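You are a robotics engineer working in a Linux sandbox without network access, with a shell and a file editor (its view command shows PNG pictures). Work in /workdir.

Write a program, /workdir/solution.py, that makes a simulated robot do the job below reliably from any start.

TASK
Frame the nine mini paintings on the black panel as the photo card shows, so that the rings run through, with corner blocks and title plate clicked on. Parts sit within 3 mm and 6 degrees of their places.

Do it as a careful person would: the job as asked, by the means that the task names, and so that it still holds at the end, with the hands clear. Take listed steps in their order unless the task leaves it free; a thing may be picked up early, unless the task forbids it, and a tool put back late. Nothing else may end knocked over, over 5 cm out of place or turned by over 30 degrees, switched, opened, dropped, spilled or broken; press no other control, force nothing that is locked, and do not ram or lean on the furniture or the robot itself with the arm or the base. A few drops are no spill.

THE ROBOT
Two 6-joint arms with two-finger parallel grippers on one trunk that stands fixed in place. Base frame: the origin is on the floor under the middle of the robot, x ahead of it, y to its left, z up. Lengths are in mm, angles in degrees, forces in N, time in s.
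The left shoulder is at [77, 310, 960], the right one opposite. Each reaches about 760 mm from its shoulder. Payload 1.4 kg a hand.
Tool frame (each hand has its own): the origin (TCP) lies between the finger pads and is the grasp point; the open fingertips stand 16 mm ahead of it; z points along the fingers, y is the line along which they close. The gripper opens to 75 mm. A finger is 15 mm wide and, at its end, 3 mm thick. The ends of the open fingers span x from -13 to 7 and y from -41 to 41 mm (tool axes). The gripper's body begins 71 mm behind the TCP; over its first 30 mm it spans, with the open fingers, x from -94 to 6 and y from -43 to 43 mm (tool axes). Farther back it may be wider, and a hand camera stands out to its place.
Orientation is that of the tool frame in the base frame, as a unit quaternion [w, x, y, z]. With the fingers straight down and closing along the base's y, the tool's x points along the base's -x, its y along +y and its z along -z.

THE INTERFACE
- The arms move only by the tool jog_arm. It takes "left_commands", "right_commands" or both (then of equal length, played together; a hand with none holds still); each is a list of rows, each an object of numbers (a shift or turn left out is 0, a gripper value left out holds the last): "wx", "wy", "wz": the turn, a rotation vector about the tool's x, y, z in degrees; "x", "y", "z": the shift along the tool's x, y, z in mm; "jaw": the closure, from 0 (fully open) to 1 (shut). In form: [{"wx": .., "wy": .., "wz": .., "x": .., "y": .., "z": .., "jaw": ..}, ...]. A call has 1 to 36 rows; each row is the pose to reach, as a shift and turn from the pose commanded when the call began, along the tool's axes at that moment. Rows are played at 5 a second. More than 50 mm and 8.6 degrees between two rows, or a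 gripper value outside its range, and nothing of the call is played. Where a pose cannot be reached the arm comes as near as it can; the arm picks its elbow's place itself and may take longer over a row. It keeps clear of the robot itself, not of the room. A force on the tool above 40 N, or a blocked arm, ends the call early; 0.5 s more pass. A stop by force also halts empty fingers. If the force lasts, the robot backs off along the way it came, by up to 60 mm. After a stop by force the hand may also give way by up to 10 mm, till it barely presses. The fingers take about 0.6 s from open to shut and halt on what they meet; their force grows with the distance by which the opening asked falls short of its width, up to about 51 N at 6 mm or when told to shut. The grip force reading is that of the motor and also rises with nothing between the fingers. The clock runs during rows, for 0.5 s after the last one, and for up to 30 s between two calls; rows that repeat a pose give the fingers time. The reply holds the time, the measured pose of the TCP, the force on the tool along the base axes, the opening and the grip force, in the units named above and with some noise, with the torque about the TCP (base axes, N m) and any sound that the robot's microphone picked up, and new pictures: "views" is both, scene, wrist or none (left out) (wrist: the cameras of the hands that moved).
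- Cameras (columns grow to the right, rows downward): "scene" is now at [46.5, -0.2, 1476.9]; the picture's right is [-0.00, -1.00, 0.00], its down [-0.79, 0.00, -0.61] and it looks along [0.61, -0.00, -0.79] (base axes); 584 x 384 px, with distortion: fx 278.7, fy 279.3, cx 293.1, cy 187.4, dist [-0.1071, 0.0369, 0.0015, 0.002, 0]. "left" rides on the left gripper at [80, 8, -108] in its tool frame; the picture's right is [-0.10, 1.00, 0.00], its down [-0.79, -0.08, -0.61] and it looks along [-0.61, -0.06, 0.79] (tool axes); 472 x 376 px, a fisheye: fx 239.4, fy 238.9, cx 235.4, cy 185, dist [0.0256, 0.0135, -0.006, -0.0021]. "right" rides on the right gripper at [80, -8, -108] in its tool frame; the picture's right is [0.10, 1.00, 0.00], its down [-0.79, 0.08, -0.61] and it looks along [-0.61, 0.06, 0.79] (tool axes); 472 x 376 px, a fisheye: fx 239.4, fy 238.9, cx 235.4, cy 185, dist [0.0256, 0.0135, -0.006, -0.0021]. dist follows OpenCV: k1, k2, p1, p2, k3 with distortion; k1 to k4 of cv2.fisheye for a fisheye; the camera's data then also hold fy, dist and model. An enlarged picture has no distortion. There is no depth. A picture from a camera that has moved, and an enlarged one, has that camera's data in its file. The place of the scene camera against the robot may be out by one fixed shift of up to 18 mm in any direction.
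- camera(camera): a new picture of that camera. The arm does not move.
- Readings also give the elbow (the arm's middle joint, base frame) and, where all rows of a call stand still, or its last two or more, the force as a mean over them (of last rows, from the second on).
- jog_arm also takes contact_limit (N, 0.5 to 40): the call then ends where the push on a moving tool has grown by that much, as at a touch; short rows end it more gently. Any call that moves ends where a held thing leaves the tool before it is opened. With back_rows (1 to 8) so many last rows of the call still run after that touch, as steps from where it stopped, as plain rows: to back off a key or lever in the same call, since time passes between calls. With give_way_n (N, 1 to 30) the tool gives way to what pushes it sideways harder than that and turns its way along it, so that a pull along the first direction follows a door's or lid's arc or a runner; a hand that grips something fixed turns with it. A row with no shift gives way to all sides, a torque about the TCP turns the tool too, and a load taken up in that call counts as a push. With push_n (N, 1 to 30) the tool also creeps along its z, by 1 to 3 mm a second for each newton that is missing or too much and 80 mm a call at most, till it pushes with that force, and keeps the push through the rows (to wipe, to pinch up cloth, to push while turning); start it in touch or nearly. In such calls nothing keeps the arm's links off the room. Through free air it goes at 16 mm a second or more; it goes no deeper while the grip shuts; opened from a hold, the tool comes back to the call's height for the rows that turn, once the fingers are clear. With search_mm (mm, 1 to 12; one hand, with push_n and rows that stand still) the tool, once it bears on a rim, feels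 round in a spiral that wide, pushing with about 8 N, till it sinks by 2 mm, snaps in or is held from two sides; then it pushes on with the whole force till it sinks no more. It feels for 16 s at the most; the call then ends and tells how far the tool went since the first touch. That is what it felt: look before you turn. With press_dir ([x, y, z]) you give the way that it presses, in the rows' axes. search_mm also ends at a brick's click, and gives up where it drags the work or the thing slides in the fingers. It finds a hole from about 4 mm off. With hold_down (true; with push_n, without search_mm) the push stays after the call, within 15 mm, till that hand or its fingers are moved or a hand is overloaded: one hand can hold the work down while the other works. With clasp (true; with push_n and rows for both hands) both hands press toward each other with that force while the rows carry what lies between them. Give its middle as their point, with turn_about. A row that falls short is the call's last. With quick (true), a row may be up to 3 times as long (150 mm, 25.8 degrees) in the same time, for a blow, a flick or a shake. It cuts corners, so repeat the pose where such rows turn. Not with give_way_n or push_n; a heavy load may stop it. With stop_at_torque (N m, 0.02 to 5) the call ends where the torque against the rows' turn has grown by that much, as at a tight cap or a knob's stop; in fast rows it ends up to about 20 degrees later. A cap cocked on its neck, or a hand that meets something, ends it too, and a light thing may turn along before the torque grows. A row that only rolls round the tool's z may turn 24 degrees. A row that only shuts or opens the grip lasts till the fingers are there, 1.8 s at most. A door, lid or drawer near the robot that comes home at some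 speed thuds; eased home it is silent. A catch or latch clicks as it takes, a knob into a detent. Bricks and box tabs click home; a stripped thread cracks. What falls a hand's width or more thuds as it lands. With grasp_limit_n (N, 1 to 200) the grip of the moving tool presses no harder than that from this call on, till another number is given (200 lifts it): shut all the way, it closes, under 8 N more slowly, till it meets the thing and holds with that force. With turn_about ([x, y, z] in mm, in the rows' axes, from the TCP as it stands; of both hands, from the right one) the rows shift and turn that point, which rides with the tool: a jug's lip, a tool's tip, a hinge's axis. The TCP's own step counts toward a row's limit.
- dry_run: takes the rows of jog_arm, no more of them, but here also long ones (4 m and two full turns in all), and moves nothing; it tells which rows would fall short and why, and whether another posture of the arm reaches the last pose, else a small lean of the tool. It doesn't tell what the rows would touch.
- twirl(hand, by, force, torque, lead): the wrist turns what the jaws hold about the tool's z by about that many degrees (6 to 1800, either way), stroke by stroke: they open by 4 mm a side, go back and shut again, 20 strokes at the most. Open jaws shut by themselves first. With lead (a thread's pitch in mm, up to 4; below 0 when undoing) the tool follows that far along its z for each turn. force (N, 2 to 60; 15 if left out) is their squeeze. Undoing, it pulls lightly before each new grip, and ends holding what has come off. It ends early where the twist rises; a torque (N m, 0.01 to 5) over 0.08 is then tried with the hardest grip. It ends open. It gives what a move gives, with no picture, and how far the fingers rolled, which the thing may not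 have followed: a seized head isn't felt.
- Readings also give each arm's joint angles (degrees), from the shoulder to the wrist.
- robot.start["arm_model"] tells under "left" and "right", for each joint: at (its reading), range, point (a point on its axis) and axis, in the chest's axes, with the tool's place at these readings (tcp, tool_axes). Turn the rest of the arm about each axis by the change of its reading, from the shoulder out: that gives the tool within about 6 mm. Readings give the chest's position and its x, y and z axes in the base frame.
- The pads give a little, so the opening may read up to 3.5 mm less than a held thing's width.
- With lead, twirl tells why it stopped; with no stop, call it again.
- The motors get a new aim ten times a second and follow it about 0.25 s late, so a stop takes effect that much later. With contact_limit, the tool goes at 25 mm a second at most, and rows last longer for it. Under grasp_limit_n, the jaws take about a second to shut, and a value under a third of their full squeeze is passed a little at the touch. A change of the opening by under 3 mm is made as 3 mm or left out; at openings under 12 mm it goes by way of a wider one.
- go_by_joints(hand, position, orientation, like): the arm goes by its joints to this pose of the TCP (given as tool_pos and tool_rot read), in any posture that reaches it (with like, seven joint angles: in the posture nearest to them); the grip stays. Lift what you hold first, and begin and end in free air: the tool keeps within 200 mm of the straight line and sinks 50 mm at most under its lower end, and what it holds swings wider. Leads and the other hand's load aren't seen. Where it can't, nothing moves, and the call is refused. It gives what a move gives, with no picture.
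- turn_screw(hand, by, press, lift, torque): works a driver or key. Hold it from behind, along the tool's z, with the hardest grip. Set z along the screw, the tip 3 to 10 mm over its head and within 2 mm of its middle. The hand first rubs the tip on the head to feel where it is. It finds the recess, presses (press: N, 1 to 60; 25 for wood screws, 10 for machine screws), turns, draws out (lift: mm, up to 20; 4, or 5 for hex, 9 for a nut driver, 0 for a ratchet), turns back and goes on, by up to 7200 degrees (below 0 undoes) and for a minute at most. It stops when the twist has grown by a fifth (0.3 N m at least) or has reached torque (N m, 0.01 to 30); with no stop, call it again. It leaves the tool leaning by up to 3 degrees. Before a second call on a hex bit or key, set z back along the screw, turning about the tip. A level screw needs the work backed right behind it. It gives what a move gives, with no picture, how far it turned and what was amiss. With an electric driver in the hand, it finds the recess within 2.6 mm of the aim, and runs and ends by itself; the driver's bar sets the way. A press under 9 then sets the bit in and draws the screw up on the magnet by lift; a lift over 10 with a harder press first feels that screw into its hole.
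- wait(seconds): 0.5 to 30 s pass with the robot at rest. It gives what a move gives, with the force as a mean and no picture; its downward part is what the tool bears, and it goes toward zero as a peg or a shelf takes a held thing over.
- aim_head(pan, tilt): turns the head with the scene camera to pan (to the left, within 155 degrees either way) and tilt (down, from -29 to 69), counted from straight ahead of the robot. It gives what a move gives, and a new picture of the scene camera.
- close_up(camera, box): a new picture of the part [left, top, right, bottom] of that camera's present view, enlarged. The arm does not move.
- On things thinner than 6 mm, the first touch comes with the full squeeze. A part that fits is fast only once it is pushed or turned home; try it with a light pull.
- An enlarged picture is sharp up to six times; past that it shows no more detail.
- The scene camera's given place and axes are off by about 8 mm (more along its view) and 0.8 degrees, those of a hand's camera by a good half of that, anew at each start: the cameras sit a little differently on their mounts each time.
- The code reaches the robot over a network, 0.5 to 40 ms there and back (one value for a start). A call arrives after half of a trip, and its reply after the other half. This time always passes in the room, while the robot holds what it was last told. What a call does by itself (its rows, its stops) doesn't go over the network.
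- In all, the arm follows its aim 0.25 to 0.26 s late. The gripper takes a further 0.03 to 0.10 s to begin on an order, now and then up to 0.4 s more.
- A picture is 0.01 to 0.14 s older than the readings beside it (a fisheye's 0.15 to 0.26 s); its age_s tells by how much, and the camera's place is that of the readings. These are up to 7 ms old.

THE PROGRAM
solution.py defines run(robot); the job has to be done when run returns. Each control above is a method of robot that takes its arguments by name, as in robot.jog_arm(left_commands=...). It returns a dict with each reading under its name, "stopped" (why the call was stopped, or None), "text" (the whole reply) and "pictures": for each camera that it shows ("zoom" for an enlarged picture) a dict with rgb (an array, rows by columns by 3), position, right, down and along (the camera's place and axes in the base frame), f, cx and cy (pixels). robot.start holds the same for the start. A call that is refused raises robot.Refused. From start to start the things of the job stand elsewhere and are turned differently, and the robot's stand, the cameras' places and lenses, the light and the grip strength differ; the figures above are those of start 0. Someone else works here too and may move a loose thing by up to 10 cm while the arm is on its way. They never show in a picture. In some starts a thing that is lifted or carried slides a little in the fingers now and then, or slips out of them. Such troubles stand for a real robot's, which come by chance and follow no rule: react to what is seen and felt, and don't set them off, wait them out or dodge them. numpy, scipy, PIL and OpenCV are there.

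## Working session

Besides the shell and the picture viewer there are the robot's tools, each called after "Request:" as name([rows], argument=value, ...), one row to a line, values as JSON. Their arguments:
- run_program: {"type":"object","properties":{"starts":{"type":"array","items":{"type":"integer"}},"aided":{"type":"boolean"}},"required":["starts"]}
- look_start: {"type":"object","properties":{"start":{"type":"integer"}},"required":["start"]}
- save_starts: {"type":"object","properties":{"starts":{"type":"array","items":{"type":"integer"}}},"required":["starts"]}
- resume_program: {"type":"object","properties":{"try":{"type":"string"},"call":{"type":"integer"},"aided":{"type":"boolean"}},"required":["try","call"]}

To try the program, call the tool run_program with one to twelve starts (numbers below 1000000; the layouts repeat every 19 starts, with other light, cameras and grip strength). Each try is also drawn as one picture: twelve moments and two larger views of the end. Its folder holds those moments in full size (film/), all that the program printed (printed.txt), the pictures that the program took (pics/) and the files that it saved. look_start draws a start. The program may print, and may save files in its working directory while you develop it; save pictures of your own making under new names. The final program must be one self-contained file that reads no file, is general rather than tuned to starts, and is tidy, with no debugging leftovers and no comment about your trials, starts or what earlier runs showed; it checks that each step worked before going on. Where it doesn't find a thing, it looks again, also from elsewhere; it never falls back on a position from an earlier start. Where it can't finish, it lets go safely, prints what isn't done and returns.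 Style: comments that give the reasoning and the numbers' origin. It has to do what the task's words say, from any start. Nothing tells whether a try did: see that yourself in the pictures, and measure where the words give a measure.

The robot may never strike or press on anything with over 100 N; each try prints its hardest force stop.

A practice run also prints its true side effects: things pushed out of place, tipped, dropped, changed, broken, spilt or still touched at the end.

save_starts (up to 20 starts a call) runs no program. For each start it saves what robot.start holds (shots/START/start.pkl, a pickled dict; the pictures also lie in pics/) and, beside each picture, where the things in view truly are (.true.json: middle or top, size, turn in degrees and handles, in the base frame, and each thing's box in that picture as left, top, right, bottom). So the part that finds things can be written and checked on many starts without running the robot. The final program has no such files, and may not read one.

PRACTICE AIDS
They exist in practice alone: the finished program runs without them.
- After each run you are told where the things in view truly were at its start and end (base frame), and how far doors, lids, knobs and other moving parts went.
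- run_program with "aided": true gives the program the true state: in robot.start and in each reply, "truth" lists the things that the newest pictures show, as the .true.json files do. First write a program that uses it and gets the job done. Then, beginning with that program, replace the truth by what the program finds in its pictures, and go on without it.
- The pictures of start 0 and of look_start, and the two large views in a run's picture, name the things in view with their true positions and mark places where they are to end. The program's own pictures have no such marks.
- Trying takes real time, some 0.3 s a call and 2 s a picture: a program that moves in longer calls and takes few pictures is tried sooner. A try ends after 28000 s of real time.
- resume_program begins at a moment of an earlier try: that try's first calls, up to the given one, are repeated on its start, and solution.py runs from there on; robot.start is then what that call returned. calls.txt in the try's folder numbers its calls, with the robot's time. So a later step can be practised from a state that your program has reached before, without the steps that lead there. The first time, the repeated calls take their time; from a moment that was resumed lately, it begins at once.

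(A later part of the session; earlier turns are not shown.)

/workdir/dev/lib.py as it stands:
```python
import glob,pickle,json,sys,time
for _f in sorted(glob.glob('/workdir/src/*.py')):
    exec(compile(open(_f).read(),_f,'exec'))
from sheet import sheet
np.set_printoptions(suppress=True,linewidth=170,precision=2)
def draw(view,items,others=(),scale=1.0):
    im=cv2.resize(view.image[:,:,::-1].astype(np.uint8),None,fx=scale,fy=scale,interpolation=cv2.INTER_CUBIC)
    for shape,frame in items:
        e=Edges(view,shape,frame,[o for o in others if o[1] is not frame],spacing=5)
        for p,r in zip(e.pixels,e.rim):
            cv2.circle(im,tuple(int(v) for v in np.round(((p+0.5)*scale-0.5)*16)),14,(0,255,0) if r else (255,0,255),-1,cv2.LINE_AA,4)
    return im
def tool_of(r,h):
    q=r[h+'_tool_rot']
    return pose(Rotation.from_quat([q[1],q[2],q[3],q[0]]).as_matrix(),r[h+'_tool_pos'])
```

```bash
cd /workdir && cat src/70_job.py && cat src/15_models.py
```

```text
# ----------------------------------------------------------------------------
# The job.
# ----------------------------------------------------------------------------

class Job:
    MOST_STEPS = 75         # the 18 parts take up to 30; the rest is for what goes wrong
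    MOST_SLIDES = 6
    MOST_SEARCHES = 5
    # Where the hands look for what the head does not see: mm from the table's edge and from the robot's middle.
    SEARCHED = [(depth, side * width) for side in (1, -1) for depth, width in ((130, 450), (400, 450), (400, 150), (130, 150))]

    def __init__(self, robot):
        self.robot, self.head = robot, Head(robot)
        self.hands = [Hand(robot, name) for name in ('left', 'right')]
        self.arms = [hand.arm for hand in self.hands]
        self.bench, self.active = None, self.hands[0]
        self.stale = False      # things may have moved since the head last looked
        self.slides = self.searches = 0
        self.lost = 0           # how many parts the last search has left missing

    def hand_of(self, arm):
        """That arm's hand, with the other out of its way."""
        self.park(arm)
        self.active = self.hands[self.arms.index(arm)]
        return self.active

    def park(self, but=None):
        for hand in self.hands:
            if hand.arm is not but and not hand.parked:
                self.active = hand
                hand.park()

    def put_away(self, hand):
        """Sets down what a hand still holds: it is not to be carried off the table."""
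        hand.check_load()
        part = hand.arm.load
        if part:
            step = Planner(self.bench, self.arms, self.station()[1]).staged(part)
            self.hand_of(hand.arm).set_down(*((step.goal, step.rest) if step.arm else (part.pose, part.pose)))

    def look_over(self, least):
        self.put_away(self.active)
        self.park()
        self.bench.review(self.head.survey(self.bench.level), least)
        self.stale, self.lost = False, min(self.lost, self.bench.missing())

    def search(self):
        """Glare or the card can hide a part from the head, but hardly from the hands' cameras as well."""
        bench = self.bench
        self.searches += 1
        for depth, y in self.SEARCHED:
            if bench.missing():
                target = transform(bench.edge, (depth, y - bench.edge[1, 3], 0))
                for part in bench.find_parts(self.hand_of(self.arms[y < 0]).survey(target)):
                    part.unseen = True
        self.lost = bench.missing()

    def carry_out(self, step):
        hand, part = self.hand_of(step.arm), step.part
        if step.push:
            self.stale = True
            hand.nudge(part, step.grasp, step.rest, *step.push)
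        elif hand.pick(part, step.grasp):
            if step.seat is None:
                hand.set_down(step.goal, step.rest)
                self.stale = apart(step.goal, step.rest)[1] > 1  # where it has tipped to is not sure
            else:
                hand.seat(step.seat, step.goal)

    def revisit(self, part):
        """Takes a hand to a seated part that is in doubt."""
        costs, _, frame = min(Planner(self.bench, self.arms).seating(part.kind, part.seat), key=lambda way: way[0].min())
        part.home = costs.min() == np.inf
        if not part.home:
            arm, index = np.unravel_index(costs.argmin(), costs.shape)
            hand, grasp = self.hand_of(self.arms[arm]), GRASPS[part.kind][index]
            hand.travel(hand.above(self.bench.panel @ frame @ grasp.frame, 14, grasp.width + 15), grasp.width + 15)
            hand.confirm(part)

    def slide_panel(self, station):
        """By the pad nearest to a line through the panel's middle, so that it does not swing."""
        bench, terrain = self.bench, self.bench.terrain()
        way, best = unit((station - bench.panel)[:3, 3]), (np.inf,)
        self.slides, self.stale = self.slides + 1, True
        grasps = [Grasp(turn(z=yaw) @ pinch(-3, 4, -6.5, lean), 41.4, lean) for yaw in range(0, 360, 90) for lean in LEANS]
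        for seat in PAINTING.seats:  # a painting on a pad leaves the fingers no room
            lever = transform(bench.panel, seat[:3, 3] + (0, 16, 0)) - bench.panel[:3, 3]
            costs = (grasp_costs(self.arms, terrain, bench.panel @ seat, grasps)
                     + [strain(arm, station @ seat @ np.array([grasp.frame for grasp in grasps])) for arm in self.arms]
                     + abs(np.cross(lever, way)[2]) / 15 - (lever @ way) / 100)
            arm, index = np.unravel_index(costs.argmin(), costs.shape)
            best = min(best, (costs.min(), self.arms[arm], seat, grasps[index]), key=lambda item: item[0])
        if best[0] < np.inf:
            self.hand_of(best[1]).slide_panel(station, *best[2:])

    def station(self):
        return self.bench.station() if self.slides < self.MOST_SLIDES else (None, None)

    def advance(self):
        """Does the next thing that needs doing. Tells whether there was one."""
        bench = self.bench
        for hand in self.hands:
            if not hand.ready:
                self.hand_of(hand.arm).get_bearings()
                return True
        if bench.missing() > self.lost and self.searches < self.MOST_SEARCHES:
            self.search()
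            return True
        station, sweep = self.station()
        planner = Planner(bench, self.arms, sweep)

        def seats_on_the_way(part):  # the pads stay bare till the panel has been drawn in by one of them
            return [] if sweep and part.kind is PAINTING else bench.open_seats(part)

        def clearing(parts):
            return planner.next_step(parts, seats_on_the_way, aside=True) or planner.next_nudge(parts)

        step = clearing(bench.strays())
        for part in bench.parts:
            if not step and part.seat is not None and not part.home:
                self.revisit(part)
                return True
        if sweep and not step:
            # Once the panel is drawn in, its near rim is by the table's edge, where a part that
            # slips would fall to the floor. So that rim is filled first.
            step = planner.next_step(bench.loose(), bench.near_seats, limit=3 * REGRIP)
            in_the_way = [part for part in bench.loose() if not bench.on_panel(part)
                          and sweep.distance(transform(part.pose, part.kind.skin)).min() < 2]
            if not step and not in_the_way:
                self.slide_panel(station)
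                return True
            step = step or clearing(in_the_way)
        wanted = [part for part in bench.loose() if bench.open_seats(part)]
        step = step or planner.next_step(wanted, bench.open_seats) or planner.next_nudge(wanted)
        if step:
            self.carry_out(step)
        return bool(step)

    def undone(self):
        notes = []
        for kind in KINDS:
            home = [part for part in self.bench.parts if part.kind is kind and part.home]
            if len(home) < len(kind.seats):
                notes.append(f'{len(kind.seats) - len(home)} x {kind.name} not in place')
            notes += [f'no click heard from a {part}' for part in home if kind.clicks and not part.clicked]
        return notes

    def work(self):
        """Works till a fresh look from the head shows nothing more to do."""
        idle, long_shots = 0, 3
        for _ in range(self.MOST_STEPS):
            try:
                if idle == 2 and long_shots:  # all else is done, so a faint fit is worth a look and a new search
                    long_shots, self.lost = long_shots - 1, 0
                    self.look_over(Bench.POSSIBLE)
                elif self.stale or idle:
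                    self.look_over(Bench.LIKELY)
                idle = 0 if self.advance() else idle + 1
            except (Trouble, self.robot.Refused) as trouble:
                print(f'Looking again: {trouble}')
                self.active.arm.note_failure()
                self.stale, idle = True, 0
            if idle > 2 or (idle > 1 and not self.undone()):
                break

    def clear_hands(self):
        """Puts back what is still held, and parks."""
        for hand in self.hands:
            try:
                self.put_away(hand)
            except (Trouble, self.robot.Refused):
                hand.release()
            with contextlib.suppress(Trouble, self.robot.Refused):
                hand.park()

    def run(self):
        self.clear_hands()
        self.bench = self.head.first_look()
        if self.bench is None:
            print('Not done: the panel or the photo card is nowhere to be seen.')
            return
        for hand in self.hands:
            hand.bench = self.bench
        try:
            self.work()
        finally:
            self.clear_hands()
        print('Not done: ' + '; '.join(self.undone()) if self.undone() else 'Done: all parts are in place.')


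def run(robot):
    Job(robot).run()
# ----------------------------------------------------------------------------
# The kit's dimensions, measured on close-ups. A part's origin is the middle of
# its underside; the panel's is on its face under the middle pad, with x to the
# right and y to the top of the picture as the card shows it.
# ----------------------------------------------------------------------------

PANEL_THICKNESS = 11.6
BOARD_THICKNESS = 9.0
PITCH = 64.0            # between the pads
PLINTH_TOP = 7.5        # a painting rests here
BOSS_TOP = 16.4
FRAME_LINE = 111.0      # from the middle to the rails and corner blocks
RAIL_PEGS = 60.0
PEG_TOP = 11.6
PLATE_LINE = -145.0
PLATE_PEGS = 25.0
PLATE_PEG_TOP = 7.0
CELLS = [(column, row) for row in (1, 0, -1) for column in (-1, 0, 1)]


def peg(centre, diameter, top):
    return Solid([circle(diameter, 0, centre), circle(diameter, top - 1.2, centre),
                  circle(diameter - 2.4, top, centre)], creases=0)


def panel_shape():
    solids = [block(256, 288, -PANEL_THICKNESS, 0, (0, -16), rounding=0.8)]
    for cell in CELLS:
        centre = np.array(cell) * PITCH
        solids.append(block(41.4, 41.4, 0, PLINTH_TOP, centre))
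        solids.append(Solid([rectangle(32.8, 32.8, PLINTH_TOP, centre), rectangle(32.8, 32.8, 14, centre),
                             rectangle(29, 29, BOSS_TOP, centre)], creases=0.3))
    for a, b in itertools.product((-1, 1), repeat=2):
        for x, y in ((FRAME_LINE, FRAME_LINE), (RAIL_PEGS, FRAME_LINE), (FRAME_LINE, RAIL_PEGS)):
            solids.append(peg((a * x, b * y), 7.5, PEG_TOP))
    solids += [peg((a * PLATE_PEGS, PLATE_LINE), 5.5, PLATE_PEG_TOP) for a in (-1, 1)]
    return Shape(*solids)


PANEL = panel_shape()
BOARD = Shape(block(260, 300, 0, BOARD_THICKNESS))


class Kind:
    """A kind of part.

    `same` is the turn about its upright axis after which it fits its seat again;
    `entry` how high the boss or peg stands over that seat. `lyings` are the other
    ways in which it can lie; `drops` the ways to let go of it and how it then lies.
    """

    def __init__(self, name, shape, seats, same, entry, squeeze, clicks=False, lyings=(), drops=()):
        self.name, self.shape, self.seats, self.same = name, shape, seats, same
        self.entry, self.squeeze, self.clicks = entry, squeeze, clicks
        self.size = np.ptp(shape.corners, axis=0)
        self.middle = np.array([0, 0, self.size[2] / 2])
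        self.skin = shape.skin(4.0)
        self.lyings = [turn(x=angle) for angle in (0, *lyings)]
        self.drops = [(turn(x=held), turn(x=rest)) for held, rest in ((0, 0), *drops)]


PAINTING = Kind('painting', Shape(block(50, 50, 0, 16, rounding=1.5, creases=0.4)),
                [shift(PITCH * column, PITCH * row, PLINTH_TOP) for column, row in CELLS],
                same=360, entry=BOSS_TOP - PLINTH_TOP, squeeze=25)
# A rail, 20 wide and 26 high, falls back on its foot from a lean of under atan(20 / 26) = 38 degrees.
RAIL = Kind('rail', Shape(block(195, 20, 0, 26, rounding=0.8), lengthwise=0.3),
            [turn(z=90 * k) @ shift(y=FRAME_LINE) for k in range(4)],
            same=180, entry=PEG_TOP, squeeze=40, lyings=[90], drops=[(29, 0), (90, 90), (130, 90)])
# On its side a corner block rests on the edges of its cap and of its stem, 8 degrees off level.
CORNER = Kind('corner block', Shape(block(26, 26, 0, 27, seams=(1,)),
                                    block(34, 34, 26.5, 35, rounding=2.0, creases=0.2), plain=True),
              [turn(z=90 * k) @ shift(FRAME_LINE, FRAME_LINE) for k in range(4)],
              same=90, entry=PEG_TOP, squeeze=30, clicks=True, lyings=[82, 180], drops=[(82, 82)])
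# The title plate is a slab of brass on a dark base. Its label and its gleams make edges 2 mm
# inside its outline, so only that outline counts.
PLATE = Kind('title plate', Shape(block(80, 22, 0, 7.5, weight=0), block(80, 22, 7.5, 12, rounding=0.6, creases=0),
                                  lengthwise=0.6, yellow=True),
             [shift(y=PLATE_LINE)], same=360, entry=PLATE_PEG_TOP, squeeze=30, clicks=True)
KINDS = (PAINTING, PLATE, CORNER, RAIL)

HOLES = Shape(*(Solid([circle(9, z, (x, 0)) for z in (-0.1, 0.1)], creases=0) for x in (-RAIL_PEGS, RAIL_PEGS)))
# The points of a part that have to meet the pegs or the boss.
ENTRIES = {PAINTING: rectangle(33, 33, 0), RAIL: np.outer((-RAIL_PEGS, RAIL_PEGS), X_AXIS),
           CORNER: rectangle(20, 20, 0), PLATE: np.outer((-PLATE_PEGS, PLATE_PEGS), X_AXIS)}


class Part:
    """One part, and what is known of it."""

    def __init__(self, kind, frame, cell=None):
        self.kind, self.shape, self.pose = kind, kind.shape, frame
        self.cell = cell        # a painting's place on the card
        self.grip = None        # the arm and the grasp, while it is held
        self.seat = None        # the seat that it is on
        self.home = False       # a hand's camera has seen it sit right there
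        self.clicked = False
        self.looks = 0          # how often a hand has looked at it on its seat
        self.unseen = False     # only a hand's camera has been able to find it

    def middle(self):
        return transform(self.pose, self.kind.middle)

    def __str__(self):
        return self.kind.name if self.cell is None else f'{self.kind.name} {self.cell + 1}'


# ----------------------------------------------------------------------------
# The gripper in its tool frame, from its data sheet and from pictures of it.
# ----------------------------------------------------------------------------

FULL_OPENING = 75.0
FINGER_TIP = 16.0
FINGER_FRONT = 5.5      # the fingers' straight edge, which faces the camera
# Sections of a finger: z, its back edge in x, its thickness.
FINGER = [(-66, -100, 34), (-44, -54, 21), (-28, -37, 14.1), (-12.2, -28, 7.5), (FINGER_TIP, -7.5, 2.9)]


def slab(x0, x1, y0, y1, z):
    return rectangle(x1 - x0, abs(y1 - y0), z, ((x0 + x1) / 2, (y0 + y1) / 2))


def finger_solids(opening):
    solids = []
    for side in (-1, 1):
        rings = [slab(back, FINGER_FRONT, side * opening / 2, side * (opening / 2 + thick), z)
                 for z, back, thick in FINGER]
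        solids += [Solid(rings[0:2], weight=0), Solid(rings[1:3], weight=0),
                   Solid(rings[2:4], creases=0, seams=(0, 1)), Solid(rings[3:5], creases=0, seams=(0,))]
    return solids


def gripper_shape(opening):
    """The fingers and the carriage behind them: what a hand's camera sees of it."""
    return Shape(*finger_solids(opening), block(114, max(opening + 76, 100), -104, -66, (-45, 0), weight=0))


def gripper_points(opening):
    """Points on the gripper, its camera and the wrist, dense at the fingertips."""
    heights, backs, thicks = np.array(FINGER).T
    points = []
    for z in (16, 12, 8, 3, -3, -10, -18, -28, -40, -53, -66):
        back, thick = np.interp(z, heights, backs), np.interp(z, heights, thicks) + 1
        for x in np.linspace(back, FINGER_FRONT + 1, 4 if z > 0 else 6):
            points += [(x, side * (opening / 2 + y), z) for side in (-1, 1) for y in (0, thick)]
    half = max(opening / 2 + 38, 46)
    points += itertools.product(np.linspace(-102, 10, 6), np.linspace(-half, half, 7), (-68, -100))
    for z, radius in ((-135, 32), (-170, 34), (-205, 45), (-245, 45)):
        points += list(circle(2 * radius, z, (-44.5, 0), 8))
    # The camera is a 28 mm cube behind its lens, leaning by 38 degrees, on a stalk.
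    cube = np.array(list(itertools.product((-14, 0, 14), (-22, 0, 22), (-14, 14))))
    points += list(transform(shift(90, 0, -122) @ turn(y=-38), cube))
    points += [(x, 0, -122) for x in (10, 35, 60)]
    return np.array(points, float)
```

```bash
cd /workdir && ls runs | tail -30; ls runs/027_start51; cat dev/k1.py; cat dev/ts.sh dev/tr.sh; W=170 dev/tr.sh 027_start51 50 92 | head -120
```

```text
012_start41
013_start38
013_start40
014_start38
015_start40
016_start39
016_start47
016_start50
016_start52
017_start42
017_start44
017_start46
017_start48
017_start49
017_start57
022_start42
022_start57
023_start33
023_start41
023_start42
023_start57
024_start57
025_start42
025_start51
025_start54
025_start55
027_start42
027_start51
027_start54
027_start55
calls.txt
film
film.png
log.pkl
ov
pics
printed.txt
solution.py
trace.txt
from lib import *
import os
for d in sorted(glob.glob('../runs/0[12]*')):
    if not os.path.exists(d+'/log.pkl'): continue
    L=pickle.load(open(d+'/log.pkl','rb'))['log']; out=[]
    for i,e in enumerate(L):
        if 'push_n' in e['args']:
            h='left' if 'left_commands' in e['args'] else 'right'; r=e['reply']; p=[x for x in L[:i] if h+'_tool_pos' in x['reply']][-1]['reply']
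            out.append('%d:%s%d F%.0f dz%.1f dxy%.1f%s'%(i+1,h[0],e['args']['push_n'],r[h+'_wrist_force'][2],r[h+'_tool_pos'][2]-p[h+'_tool_pos'][2],length(np.subtract(r[h+'_tool_pos'],p[h+'_tool_pos'])[:2]),'' if r.get('heard') else ' NO'))
    if out: print(d[8:],'; '.join(out))
#!/bin/sh
/workdir/dev/tr.sh "$@" | grep -v "^ *[0-9]* [0-9]* \(loc\|load\|lower\|shut\|seat\|home\|mount\) " | grep -v "SITS.*True\|: touch\|heard: snap\|PRESS.*True" | awk '{k=$3 $4 $5 $6 $7; if (k!=p || $3!="!") print; p=k}'
#!/bin/sh
# short trace: tr.sh RUN [lo hi]
awk -v lo=${2:-0} -v hi=${3:-99999} '$1>=lo && $1<=hi' /workdir/runs/$1/trace.txt | sed -e 's/; the commanded pose[^]]*//' -e 's/the force on the tool changed by as much as was asked/touch/' -e 's/out of reach, approached as far as the arm can/REACH/' -e 's/ real [0-9]*$//' -e 's/  */ /g' | cut -c1-${W:-170}
 51 62 load s0.93 n78/9 [-0.9 0.2 0.6 0.1 0.1 0.1] w 21.5
 54 67 load s0.83 n52/9 [-1. -0.2 1.2 -0. 1.3 -0.1] w 21.5
 54 67 loc panel s0.74 n290/1 arm [ 0.8 -1.5 -1.2 -0.6 0.2 -0.2] thing [-0.1 0.2 0. 0. -0. -0. ]
 54 67 seat [ 0.9 -1.3 24. -0.3 -1.9 -0. ] zmax 24.8
 57 69 load s0.85 n50/2 [-0. -0. 0. 0. 0. -0.] w 21.5
 57 69 loc panel s0.75 n213/1 arm [-0.6 0.2 -1.2 0.3 0. 0.3] thing [ 0.2 -0.1 0. -0. 0. -0.1]
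 57 69 seat [ 0.9 0.2 8. -0.2 0.1 0.4] zmax 8.1
 58 70 ! ["stopped in row 3 (right hand): touch]
 59 71 lower short 3.6 F [2.5 1.9 6.5]
 61 72 load s0.80 n47/9 [ 0.3 0.1 -0.5 -0. 1.2 -0.1] w 21.5
 61 72 loc panel s0.76 n219/1 arm [ 0.6 -0.7 0.6 0.2 -0. -0.1] thing [-0.2 0.3 -0. -0. -0. 0. ]
 61 72 seat [ 0.7 0.4 3.3 0. -1.2 0.2] zmax 3.8
 65 76 loc panel s0.79 n270/1 arm [ 0. 0. -1.8 -0.1 0.1 0. ] thing [-0. -0. 0. 0. 0. -0.]
 65 76 SITS title plate True s0.83 n81/3 0.83[ 0.5 -0.7 2.9 -1.1 -0.3 0.3] 0.83[ 0.5 -0.8 2.9 -1.1 -0.2 0.3] 0.78[ 0.5 -0.4 4.7 1.5 0.3 0.2]
 68 78 loc panel s0.68 n382/4 arm [-0.7 0. 0.7 0.1 -0.3 0.2] thing [ 0.2 -0. -0. -0. 0. -0.1]
 71 84 PRESS title plate False
 71 84 REVISIT title plate 0
 74 87 loc panel s0.82 n295/1 arm [ 1.3 -0.6 -1.2 -0.1 0.1 -0.2] thing [-0.3 0.1 0. 0. 0. 0. ]
 74 87 SITS title plate True s0.86 n80/3 0.86[ 0.5 -0.7 2.4 -0.9 -0.3 0.3] 0.86[ 0.6 -0.7 2.3 -0.9 -0.3 0.1] 0.79[ 0.5 -0.4 4.2 1.6 0.3 0.2]
 77 90 loc panel s0.69 n371/1 arm [-1. 0.2 0.2 -0. -0.2 0.2] thing [ 0.3 -0.1 -0. 0. 0. -0. ]
 80 94 PRESS title plate False
 80 94 REVISIT title plate 0
 83 97 loc panel s0.80 n299/1 arm [ 1.1 -0.4 -1. 0. 0.2 -0.2] thing [-0.2 0.1 0. -0. -0. 0. ]
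 83 97 SITS title plate True s0.86 n81/3 0.86[ 0.3 -0.8 2.4 -1. 0.4 0.4] 0.86[ 0.3 -0.8 2.4 -1. 0.4 0.4] 0.77[ 0.5 -0.5 4.2 1.5 0.2 0.3]
 86 100 loc panel s0.69 n352/4 arm [-1.2 0.2 -0.3 -0.1 -0.3 0.2] thing [ 0.3 -0.1 0. 0. 0. -0.1]
 89 105 PRESS title plate False
 89 105 STEP rail [ 524.2 -265.3 774.3] right cost 1.5 lean 5 seat 2 [ -0. -111. 0.]
 92 110 loc rail s0.83 n108/1 arm [-0.6 -0.2 0.9 -0.2 -0.2 0. ] thing [ 0.8 -0.1 -0.1 0.1 0.1 -0.2]
```

```bash
cd /workdir/dev && python3 k1.py; sed -n 60,92p ../runs/027_start51/calls.txt | cut -c1-220; ls ../runs/027_start51/ov | sed -n 1,60p | tr '\n' ' '; cat sheet.py
```

```text
010_start41 276:r26 F25 dz-8.1 dxy2.9; 358:r26 F24 dz-10.9 dxy2.3
013_start38 239:r6 F8 dz0.7 dxy1.6 NO; 259:r6 F7 dz-0.4 dxy1.5 NO; 273:r6 F9 dz0.2 dxy1.6 NO; 304:r6 F7 dz-1.9 dxy1.5 NO; 321:r6 F8 dz-0.9 dxy1.1 NO; 344:r6 F6 dz-0.8 dxy0.6 NO; 379:r26 F26 dz-6.7 dxy1.9; 528:l6 F8 dz-2.1 dxy6.0 NO; 618:r6 F4 dz-4.1 dxy5.1 NO; 640:r6 F9 dz-4.7 dxy6.0 NO; 662:r6 F7 dz-4.3 dxy3.9 NO; 690:r6 F9 dz-1.9 dxy10.3 NO; 713:r6 F6 dz-2.3 dxy7.3 NO; 735:r6 F5 dz-2.2 dxy1.2 NO; 908:r26 F25 dz-7.7 dxy1.9; 964:l26 F24 dz-9.1 dxy1.4; 1088:r6 F8 dz-3.7 dxy6.5 NO; 1099:r26 F25 dz-7.6 dxy1.2
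013_start40 94:l26 F26 dz-9.7 dxy0.9; 328:r6 F7 dz-1.8 dxy0.3 NO; 350:r6 F5 dz-0.7 dxy1.3 NO; 372:r6 F-0 dz0.0 dxy0.0 NO; 407:r6 F1 dz0.0 dxy0.0 NO; 429:r6 F-0 dz-0.1 dxy0.1 NO; 451:r6 F-0 dz0.2 dxy0.1 NO; 525:r26 F26 dz-6.5 dxy1.2; 579:r6 F6 dz-3.4 dxy2.4 NO; 590:r26 F26 dz-13.1 dxy1.5; 672:r6 F2 dz-4.5 dxy0.9 NO; 683:r26 F25 dz-12.6 dxy1.7; 870:l6 F7 dz-3.6 dxy1.3 NO; 881:l26 F25 dz-8.0 dxy0.9
016_start39 81:r26 F24 dz-10.7 dxy1.6; 168:r26 F25 dz-10.8 dxy1.2; 277:l26 F25 dz-8.7 dxy1.4; 689:r26 F24 dz-7.7 dxy0.8; 750:l26 F25 dz-10.7 dxy2.2
016_start47 58:r6 F6 dz-1.0 dxy2.5 NO; 133:r26 F27 dz-8.3 dxy1.2; 170:r26 F26 dz-18.8 dxy13.4 NO; 173:r30 F21 dz-31.6 dxy19.1 NO; 683:r26 F23 dz-9.4 dxy1.0; 755:r6 F6 dz-1.8 dxy1.5 NO; 769:r6 F-0 dz-12.1 dxy1.8 NO; 810:r26 F26 dz-9.3 dxy1.3; 929:r6 F7 dz-1.1 dxy0.7 NO; 942:r6 F8 dz-2.3 dxy1.2 NO; 965:r6 F8 dz-1.7 dxy2.6 NO; 1021:r26 F25 dz-8.0 dxy0.2
016_start50 89:r26 F27 dz-11.6 dxy1.0; 146:r26 F26 dz-7.9 dxy0.6; 205:r6 F6 dz-0.6 dxy2.4 NO; 216:r6 F8 dz-1.5 dxy1.1 NO; 227:r6 F6 dz-1.2 dxy2.5 NO; 277:r26 F25 dz-9.1 dxy1.8; 656:r6 F7 dz-6.1 dxy1.8 NO; 667:r26 F25 dz-12.0 dxy1.0; 805:l26 F24 dz-10.2 dxy0.8
016_start52 114:r26 F25 dz-8.3 dxy1.3; 177:r26 F24 dz-9.7 dxy1.2; 227:r26 F26 dz-11.4 dxy1.4; 601:r26 F26 dz-8.8 dxy1.9; 652:l26 F25 dz-10.6 dxy2.7; 720:l6 F9 dz-8.0 dxy2.1 NO
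017_start42 77:r26 F26 dz-10.3 dxy1.8; 165:r26 F26 dz-9.5 dxy1.0; 246:r26 F26 dz-9.1 dxy1.9
017_start44 119:r26 F25 dz-8.5 dxy1.1; 149:r26 F27 dz-8.3 dxy0.9; 226:r26 F25 dz-9.7 dxy1.8; 820:r26 F26 dz-9.7 dxy0.9; 877:r26 F25 dz-8.6 dxy1.4
017_start46 61:l26 F25 dz-10.6 dxy1.4; 164:r26 F26 dz-11.2 dxy1.8; 277:l26 F26 dz-8.3 dxy1.2; 603:r26 F24 dz-7.5 dxy0.6; 898:l26 F25 dz-9.1 dxy1.8
017_start48 60:r26 F25 dz-9.2 dxy1.2; 144:r26 F25 dz-7.4 dxy0.8; 202:r26 F26 dz-10.9 dxy1.7; 639:r26 F26 dz-12.3 dxy2.9; 673:r26 F25 dz-7.6 dxy1.0
017_start49 113:r26 F26 dz-9.9 dxy1.6; 394:r26 F25 dz-10.6 dxy0.9; 471:r26 F24 dz-10.8 dxy1.3; 667:l26 F25 dz-10.7 dxy0.9; 823:r26 F27 dz-8.0 dxy1.1
025_start42 110:r26 F25 dz-8.6 dxy2.1; 206:r26 F27 dz-10.9 dxy1.2; 277:r26 F25 dz-7.8 dxy1.6
025_start51 126:r26 F26 dz-11.2 dxy1.2
025_start54 118:r26 F26 dz-10.2 dxy1.9; 174:r26 F26 dz-4.2 dxy1.5 NO; 212:l26 F25 dz-11.5 dxy5.4
025_start55 88:l26 F25 dz-9.0 dxy1.8; 150:r26 F25 dz-9.9 dxy1.8; 246:l26 F26 dz-7.6 dxy1.7
027_start42 99:r26 F26 dz-10.2 dxy1.4; 183:r26 F26 dz-9.2 dxy1.6; 250:r26 F25 dz-9.9 dxy1.2; 785:r26 F23 dz-11.5 dxy1.1; 837:l26 F25 dz-10.5 dxy1.7
027_start51 70:r26 F27 dz-5.0 dxy1.6 NO; 79:r30 F29 dz-6.2 dxy3.0 NO; 88:r30 F29 dz-6.2 dxy2.8 NO; 202:r26 F26 dz-8.3 dxy2.2; 626:l26 F26 dz-8.3 dxy2.0; 680:r26 F24 dz-9.4 dxy1.2; 744:l26 F25 dz-12.7 dxy0.4
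027_start54 122:r26 F24 dz-10.8 dxy1.6; 201:r26 F26 dz-11.6 dxy2.0; 491:l26 F26 dz-6.7 dxy1.6; 562:r26 F23 dz-11.1 dxy2.1; 748:l26 F23 dz-11.5 dxy0.9
027_start55 101:l26 F25 dz-8.5 dxy1.3; 162:r26 F25 dz-13.2 dxy0.4; 249:l26 F26 dz-7.9 dxy0.9; 630:l26 F25 dz-10.5 dxy1.7; 755:l26 F26 dz-10.6 dxy1.1
60 72.1 s wait
61 72.1 s close_up
62 73.4 s jog_arm
63 74.7 s jog_arm
64 75.7 s wait
65 75.7 s close_up
66 77.5 s jog_arm
67 78.5 s wait
68 78.6 s close_up
69 80.0 s jog_arm
70 82.2 s jog_arm
71 83.9 s jog_arm
72 85.6 s jog_arm
73 86.6 s wait
74 86.6 s close_up
75 88.5 s jog_arm
76 89.5 s wait
77 89.5 s close_up
78 90.7 s jog_arm
79 92.8 s jog_arm
80 94.5 s jog_arm
81 96.2 s jog_arm
82 97.2 s wait
83 97.2 s close_up
84 99.1 s jog_arm
85 100.1 s wait
86 100.1 s close_up
87 101.4 s jog_arm
88 103.5 s jog_arm
89 105.2 s jog_arm
90 109.5 s jog_arm
91 110.5 s wait
92 110.5 s close_up
0011_survey.jpg 0014_mount.jpg 0017_panel.jpg 0020_panel.jpg 0024_mount.jpg 0027_panel.jpg 0030_panel.jpg 0033_titl.jpg 0036_titl.jpg 0039_titl.jpg 0042_titl.jpg 0045_titl.jpg 0051_holdtitl.jpg 0054_holdtitl.jpg 0054_panel.jpg 0057_holdtitl.jpg 0057_panel.jpg 0061_holdtitl.jpg 0061_panel.jpg 0065_insptitl.jpg 0065_panel.jpg 0068_panel.jpg 0074_insptitl.jpg 0074_panel.jpg 0077_panel.jpg 0083_insptitl.jpg 0083_panel.jpg 0086_panel.jpg 0092_rail.jpg 0095_rail.jpg 0100_holdrail.jpg 0103_holdrail.jpg 0103_panel.jpg 0106_holdrail.jpg 0106_panel.jpg 0109_holdrail.jpg 0109_panel.jpg 0112_holdrail.jpg 0112_panel.jpg 0115_holdrail.jpg 0115_panel.jpg 0119_insprail.jpg 0119_panel.jpg 0122_rail.jpg 0125_rail.jpg 0130_holdrail.jpg 0133_holdrail.jpg 0133_panel.jpg 0136_holdrail.jpg 0136_panel.jpg 0140_holdrail.jpg 0140_panel.jpg 0144_holdrail.jpg 0144_panel.jpg 0147_holdrail.jpg 0147_panel.jpg 0150_holdrail.jpg 0150_panel.jpg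 0153_holdrail.jpg 0153_panel.jpg import cv2,numpy as np,sys
def sheet(ims,out,cols=4,size=None,labels=None):
    ims=[cv2.imread(i) if isinstance(i,str) else i for i in ims]
    if size: ims=[cv2.resize(i,None,fx=size/max(i.shape[:2]),fy=size/max(i.shape[:2]),interpolation=cv2.INTER_AREA if size<max(i.shape[:2]) else cv2.INTER_CUBIC) for i in ims]
    H=max(i.shape[0] for i in ims); W=max(i.shape[1] for i in ims)
    cols=min(cols,len(ims)); rows=-(-len(ims)//cols)
    o=np.zeros((rows*H,cols*W,3),np.uint8)
    for k,i in enumerate(ims):
        y,x=k//cols*H,k%cols*W
        o[y:y+i.shape[0],x:x+i.shape[1]]=i
        cv2.putText(o,str(labels[k] if labels else k),(x+3,y+16),0,0.55,(0,0,255),2)
    cv2.imwrite(out,o)
if __name__=='__main__':
    sheet(sys.argv[4:],sys.argv[1],int(sys.argv[2]),int(sys.argv[3]) or None,[f.split('/')[-1][:-4] for f in sys.argv[4:]])
```

```bash
cd /workdir/dev && o=../runs/027_start51/ov; python3 sheet.py ../view/a.jpg 3 600 $o/0061_holdtitl.jpg $o/0065_insptitl.jpg $o/0068_panel.jpg $o/0074_insptitl.jpg $o/0077_panel.jpg $o/0083_insptitl.jpg; ls ../runs/027_start51/pics | sed -n 1,70p | tr '\n' ' '; ls ../runs/027_start51/film; W=170 ./tr.sh 025_start54 160 185; W=170 ./tr.sh 025_start51 105 130
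```

```text
000_left.json 000_left.png 000_right.json 000_right.png 000_scene.json 000_scene.png 004_scene.json 004_scene.png 005_zoom.json 005_zoom.png 006_zoom.json 006_zoom.png 007_zoom.json 007_zoom.png 008_zoom.json 008_zoom.png 009_zoom.json 009_zoom.png 010_zoom.json 010_zoom.png 011_scene.json 011_scene.png 012_zoom.json 012_zoom.png 016_zoom.json 016_zoom.png 019_zoom.json 019_zoom.png 023_zoom.json 023_zoom.png 028_zoom.json 028_zoom.png 032_zoom.json 032_zoom.png 035_zoom.json 035_zoom.png 039_zoom.json 039_zoom.png 042_zoom.json 042_zoom.png 046_zoom.json 046_zoom.png 049_zoom.json 049_zoom.png 052_zoom.json 052_zoom.png 059_zoom.json 059_zoom.png 063_zoom.json 063_zoom.png 066_zoom.json 066_zoom.png 071_zoom.json 071_zoom.png 075_zoom.json 075_zoom.png 079_zoom.json 079_zoom.png 086_zoom.json 086_zoom.png 090_zoom.json 090_zoom.png 097_zoom.json 097_zoom.png 100_zoom.json 100_zoom.png 108_zoom.json 108_zoom.png 111_zoom.json 111_zoom.png 00_0s.png
01_33s.png
02_71s.png
03_109s.png
04_157s.png
05_226s.png
06_285s.png
07_399s.png
08_555s.png
09_690s.png
10_808s.png
11_933s.png
 162 196 load s0.95 n48/2 [ 0. 0. 0. 0. 0. -0.] w 21.6
 162 196 loc panel s0.72 n321/1 arm [-0.2 0.6 -1. -0.1 0.1 0.1] thing [ 0.1 -0.2 0. 0. 0. -0. ]
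 162 196 seat [-0.1 0.8 9.7 -0.1 -0.3 0.3] zmax 9.8
 163 197 lower short 3.1 F [0.4 0.7 4.9]
 165 198 load s0.93 n48/2 [-0. 0. -0. -0. 0. 0.] w 21.6
 165 198 loc panel s0.72 n311/1 arm [-0. 0.1 -0.1 -0.1 0. 0. ] thing [ 0. -0. 0. 0. -0. -0.]
 165 198 seat [ 0.4 1. 2.1 -0.1 -0.2 0.2] zmax 2.2
 169 202 loc panel s0.77 n373/1 arm [ 0.2 -0.2 -1.1 -0. 0.1 -0.1] thing [-0.1 0.1 0. 0. 0. 0. ]
 169 202 SITS title plate True s0.90 n80/3 0.90[ 0.8 -0.8 2.2 -0.7 0.7 0.4] 0.89[ 0.8 -0.8 2.2 -0.7 0.7 0.4] 0.63[ 0.8 -0.2 3.2 0.5 1. 0.3]
 172 205 loc panel s0.70 n500/1 arm [-0.2 -0.2 -0.8 -0.2 0. 0.1] thing [ 0. 0. 0. 0. 0. -0.1]
 175 210 PRESS title plate False
 175 210 REVISIT title plate 0
 179 222 loc panel s0.80 n396/1 arm [-0. 1.9 -0.8 0.3 0.5 -0.1] thing [-0. -0.2 0. -0. -0. 0.1]
 179 222 SITS title plate False s0.85 n82/3 0.66[-0.2 1.6 -1.9 1.5 0.4 -0.1] 0.70[-0.1 1.2 -0.7 -0.4 0.3 0. ] 0.85[0. 0. 0. 0. 0. 0.]
 179 222 STEP title plate [407.3 17.7 770.9] left cost 2.5 lean -5 seat 0 [ 0. -145. 0.]
 182 225 loc titl s0.83 n110/1 arm [ 0.1 0.3 -0.9 0.1 -0. -0. ] thing [-1. -1.8 0.2 -0.1 0. -0. ]
 185 227 loc titl s0.85 n118/1 arm [-0.2 -0.1 -2. 0.4 -0.1 0. ] thing [ 0.3 0.2 0.4 -0.3 0. -0. ]
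 107 121 load s0.79 n99/9 [0. 0. 0. 0. 0. 0.] w 33.2
 107 121 loc panel s0.66 n251/4 arm [ 0.2 -0.4 -0.3 -0.2 0.1 0.1] thing [-0. 0.1 0. 0. -0. -0.1]
 107 121 seat [ 3.5 4.4 16.1 0.1 -0.2 0.2] zmax 16.2
 110 123 load s0.74 n98/9 [0. 0. 0. 0. 0. 0.] w 33.2
 110 123 loc panel s0.70 n237/1 arm [ 0.4 -1. 0.3 -0.1 0. -0.2] thing [-0.2 0.6 -0. 0. -0. 0. ]
 110 123 seat [-0.6 1.5 16.9 0.1 -0.2 0. ] zmax 16.9
 113 125 load s0.74 n98/9 [ 0. 0. 0. -0. 0. 0.] w 33.2
 113 125 loc panel s0.70 n240/1 arm [ 0. -0.1 0.2 -0.1 -0. -0. ] thing [-0. 0. -0. 0. 0. -0.]
 113 125 seat [-0.5 0.1 16. 0.2 -0.2 0. ] zmax 16.0
 114 126 ! ["stopped in row 3 (right hand): touch]
 115 127 lower short 2.3 F [0.9 0.6 0.7]
 117 128 load s0.78 n94/9 [ 0. 0. 0. -0. 0. 0.] w 33.2
 117 128 loc panel s0.69 n232/1 arm [-0. -0.2 0.3 -0.1 -0. 0. ] thing [ 0. 0.1 -0. 0. -0. -0. ]
 117 128 seat [-0. 0.4 7.8 -0.1 0.3 0.1] zmax 7.8
 121 132 loc panel s0.71 n251/1 arm [ 0.1 0.5 -0.4 -0.2 0.1 -0. ] thing [-0. -0.1 0. 0. -0. 0. ]
 121 132 SITS corner block True s0.71 n112/3 0.71[ 0.1 -0.8 2.3 -0.2 -0.1 -0.4] 0.37[-0.1 0.6 2.4 -0.7 0.3 -0.3] 0.30[-0. -0.1 8.7 -3. -0.5 -0.2]
 124 135 loc panel s0.66 n443/4 arm [-0.8 0.1 -0. 0.3 -0.3 0.3] thing [ 0.2 -0. -0. -0. 0. -0.1]
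 126 138 ! ['heard: snap']
 127 140 PRESS corner block True
 127 140 STEP painting 8 [357. 140.6 772.7] right cost 3.8 lean 20 seat 7 [ 0. -64. 7.5]
 130 144 loc pain s0.81 n155/16 arm [-0.6 -1.2 -1.2 -0.2 0.1 0. ] thing [ 0. 2. 3. 3.7 1.7 -0.2]
```

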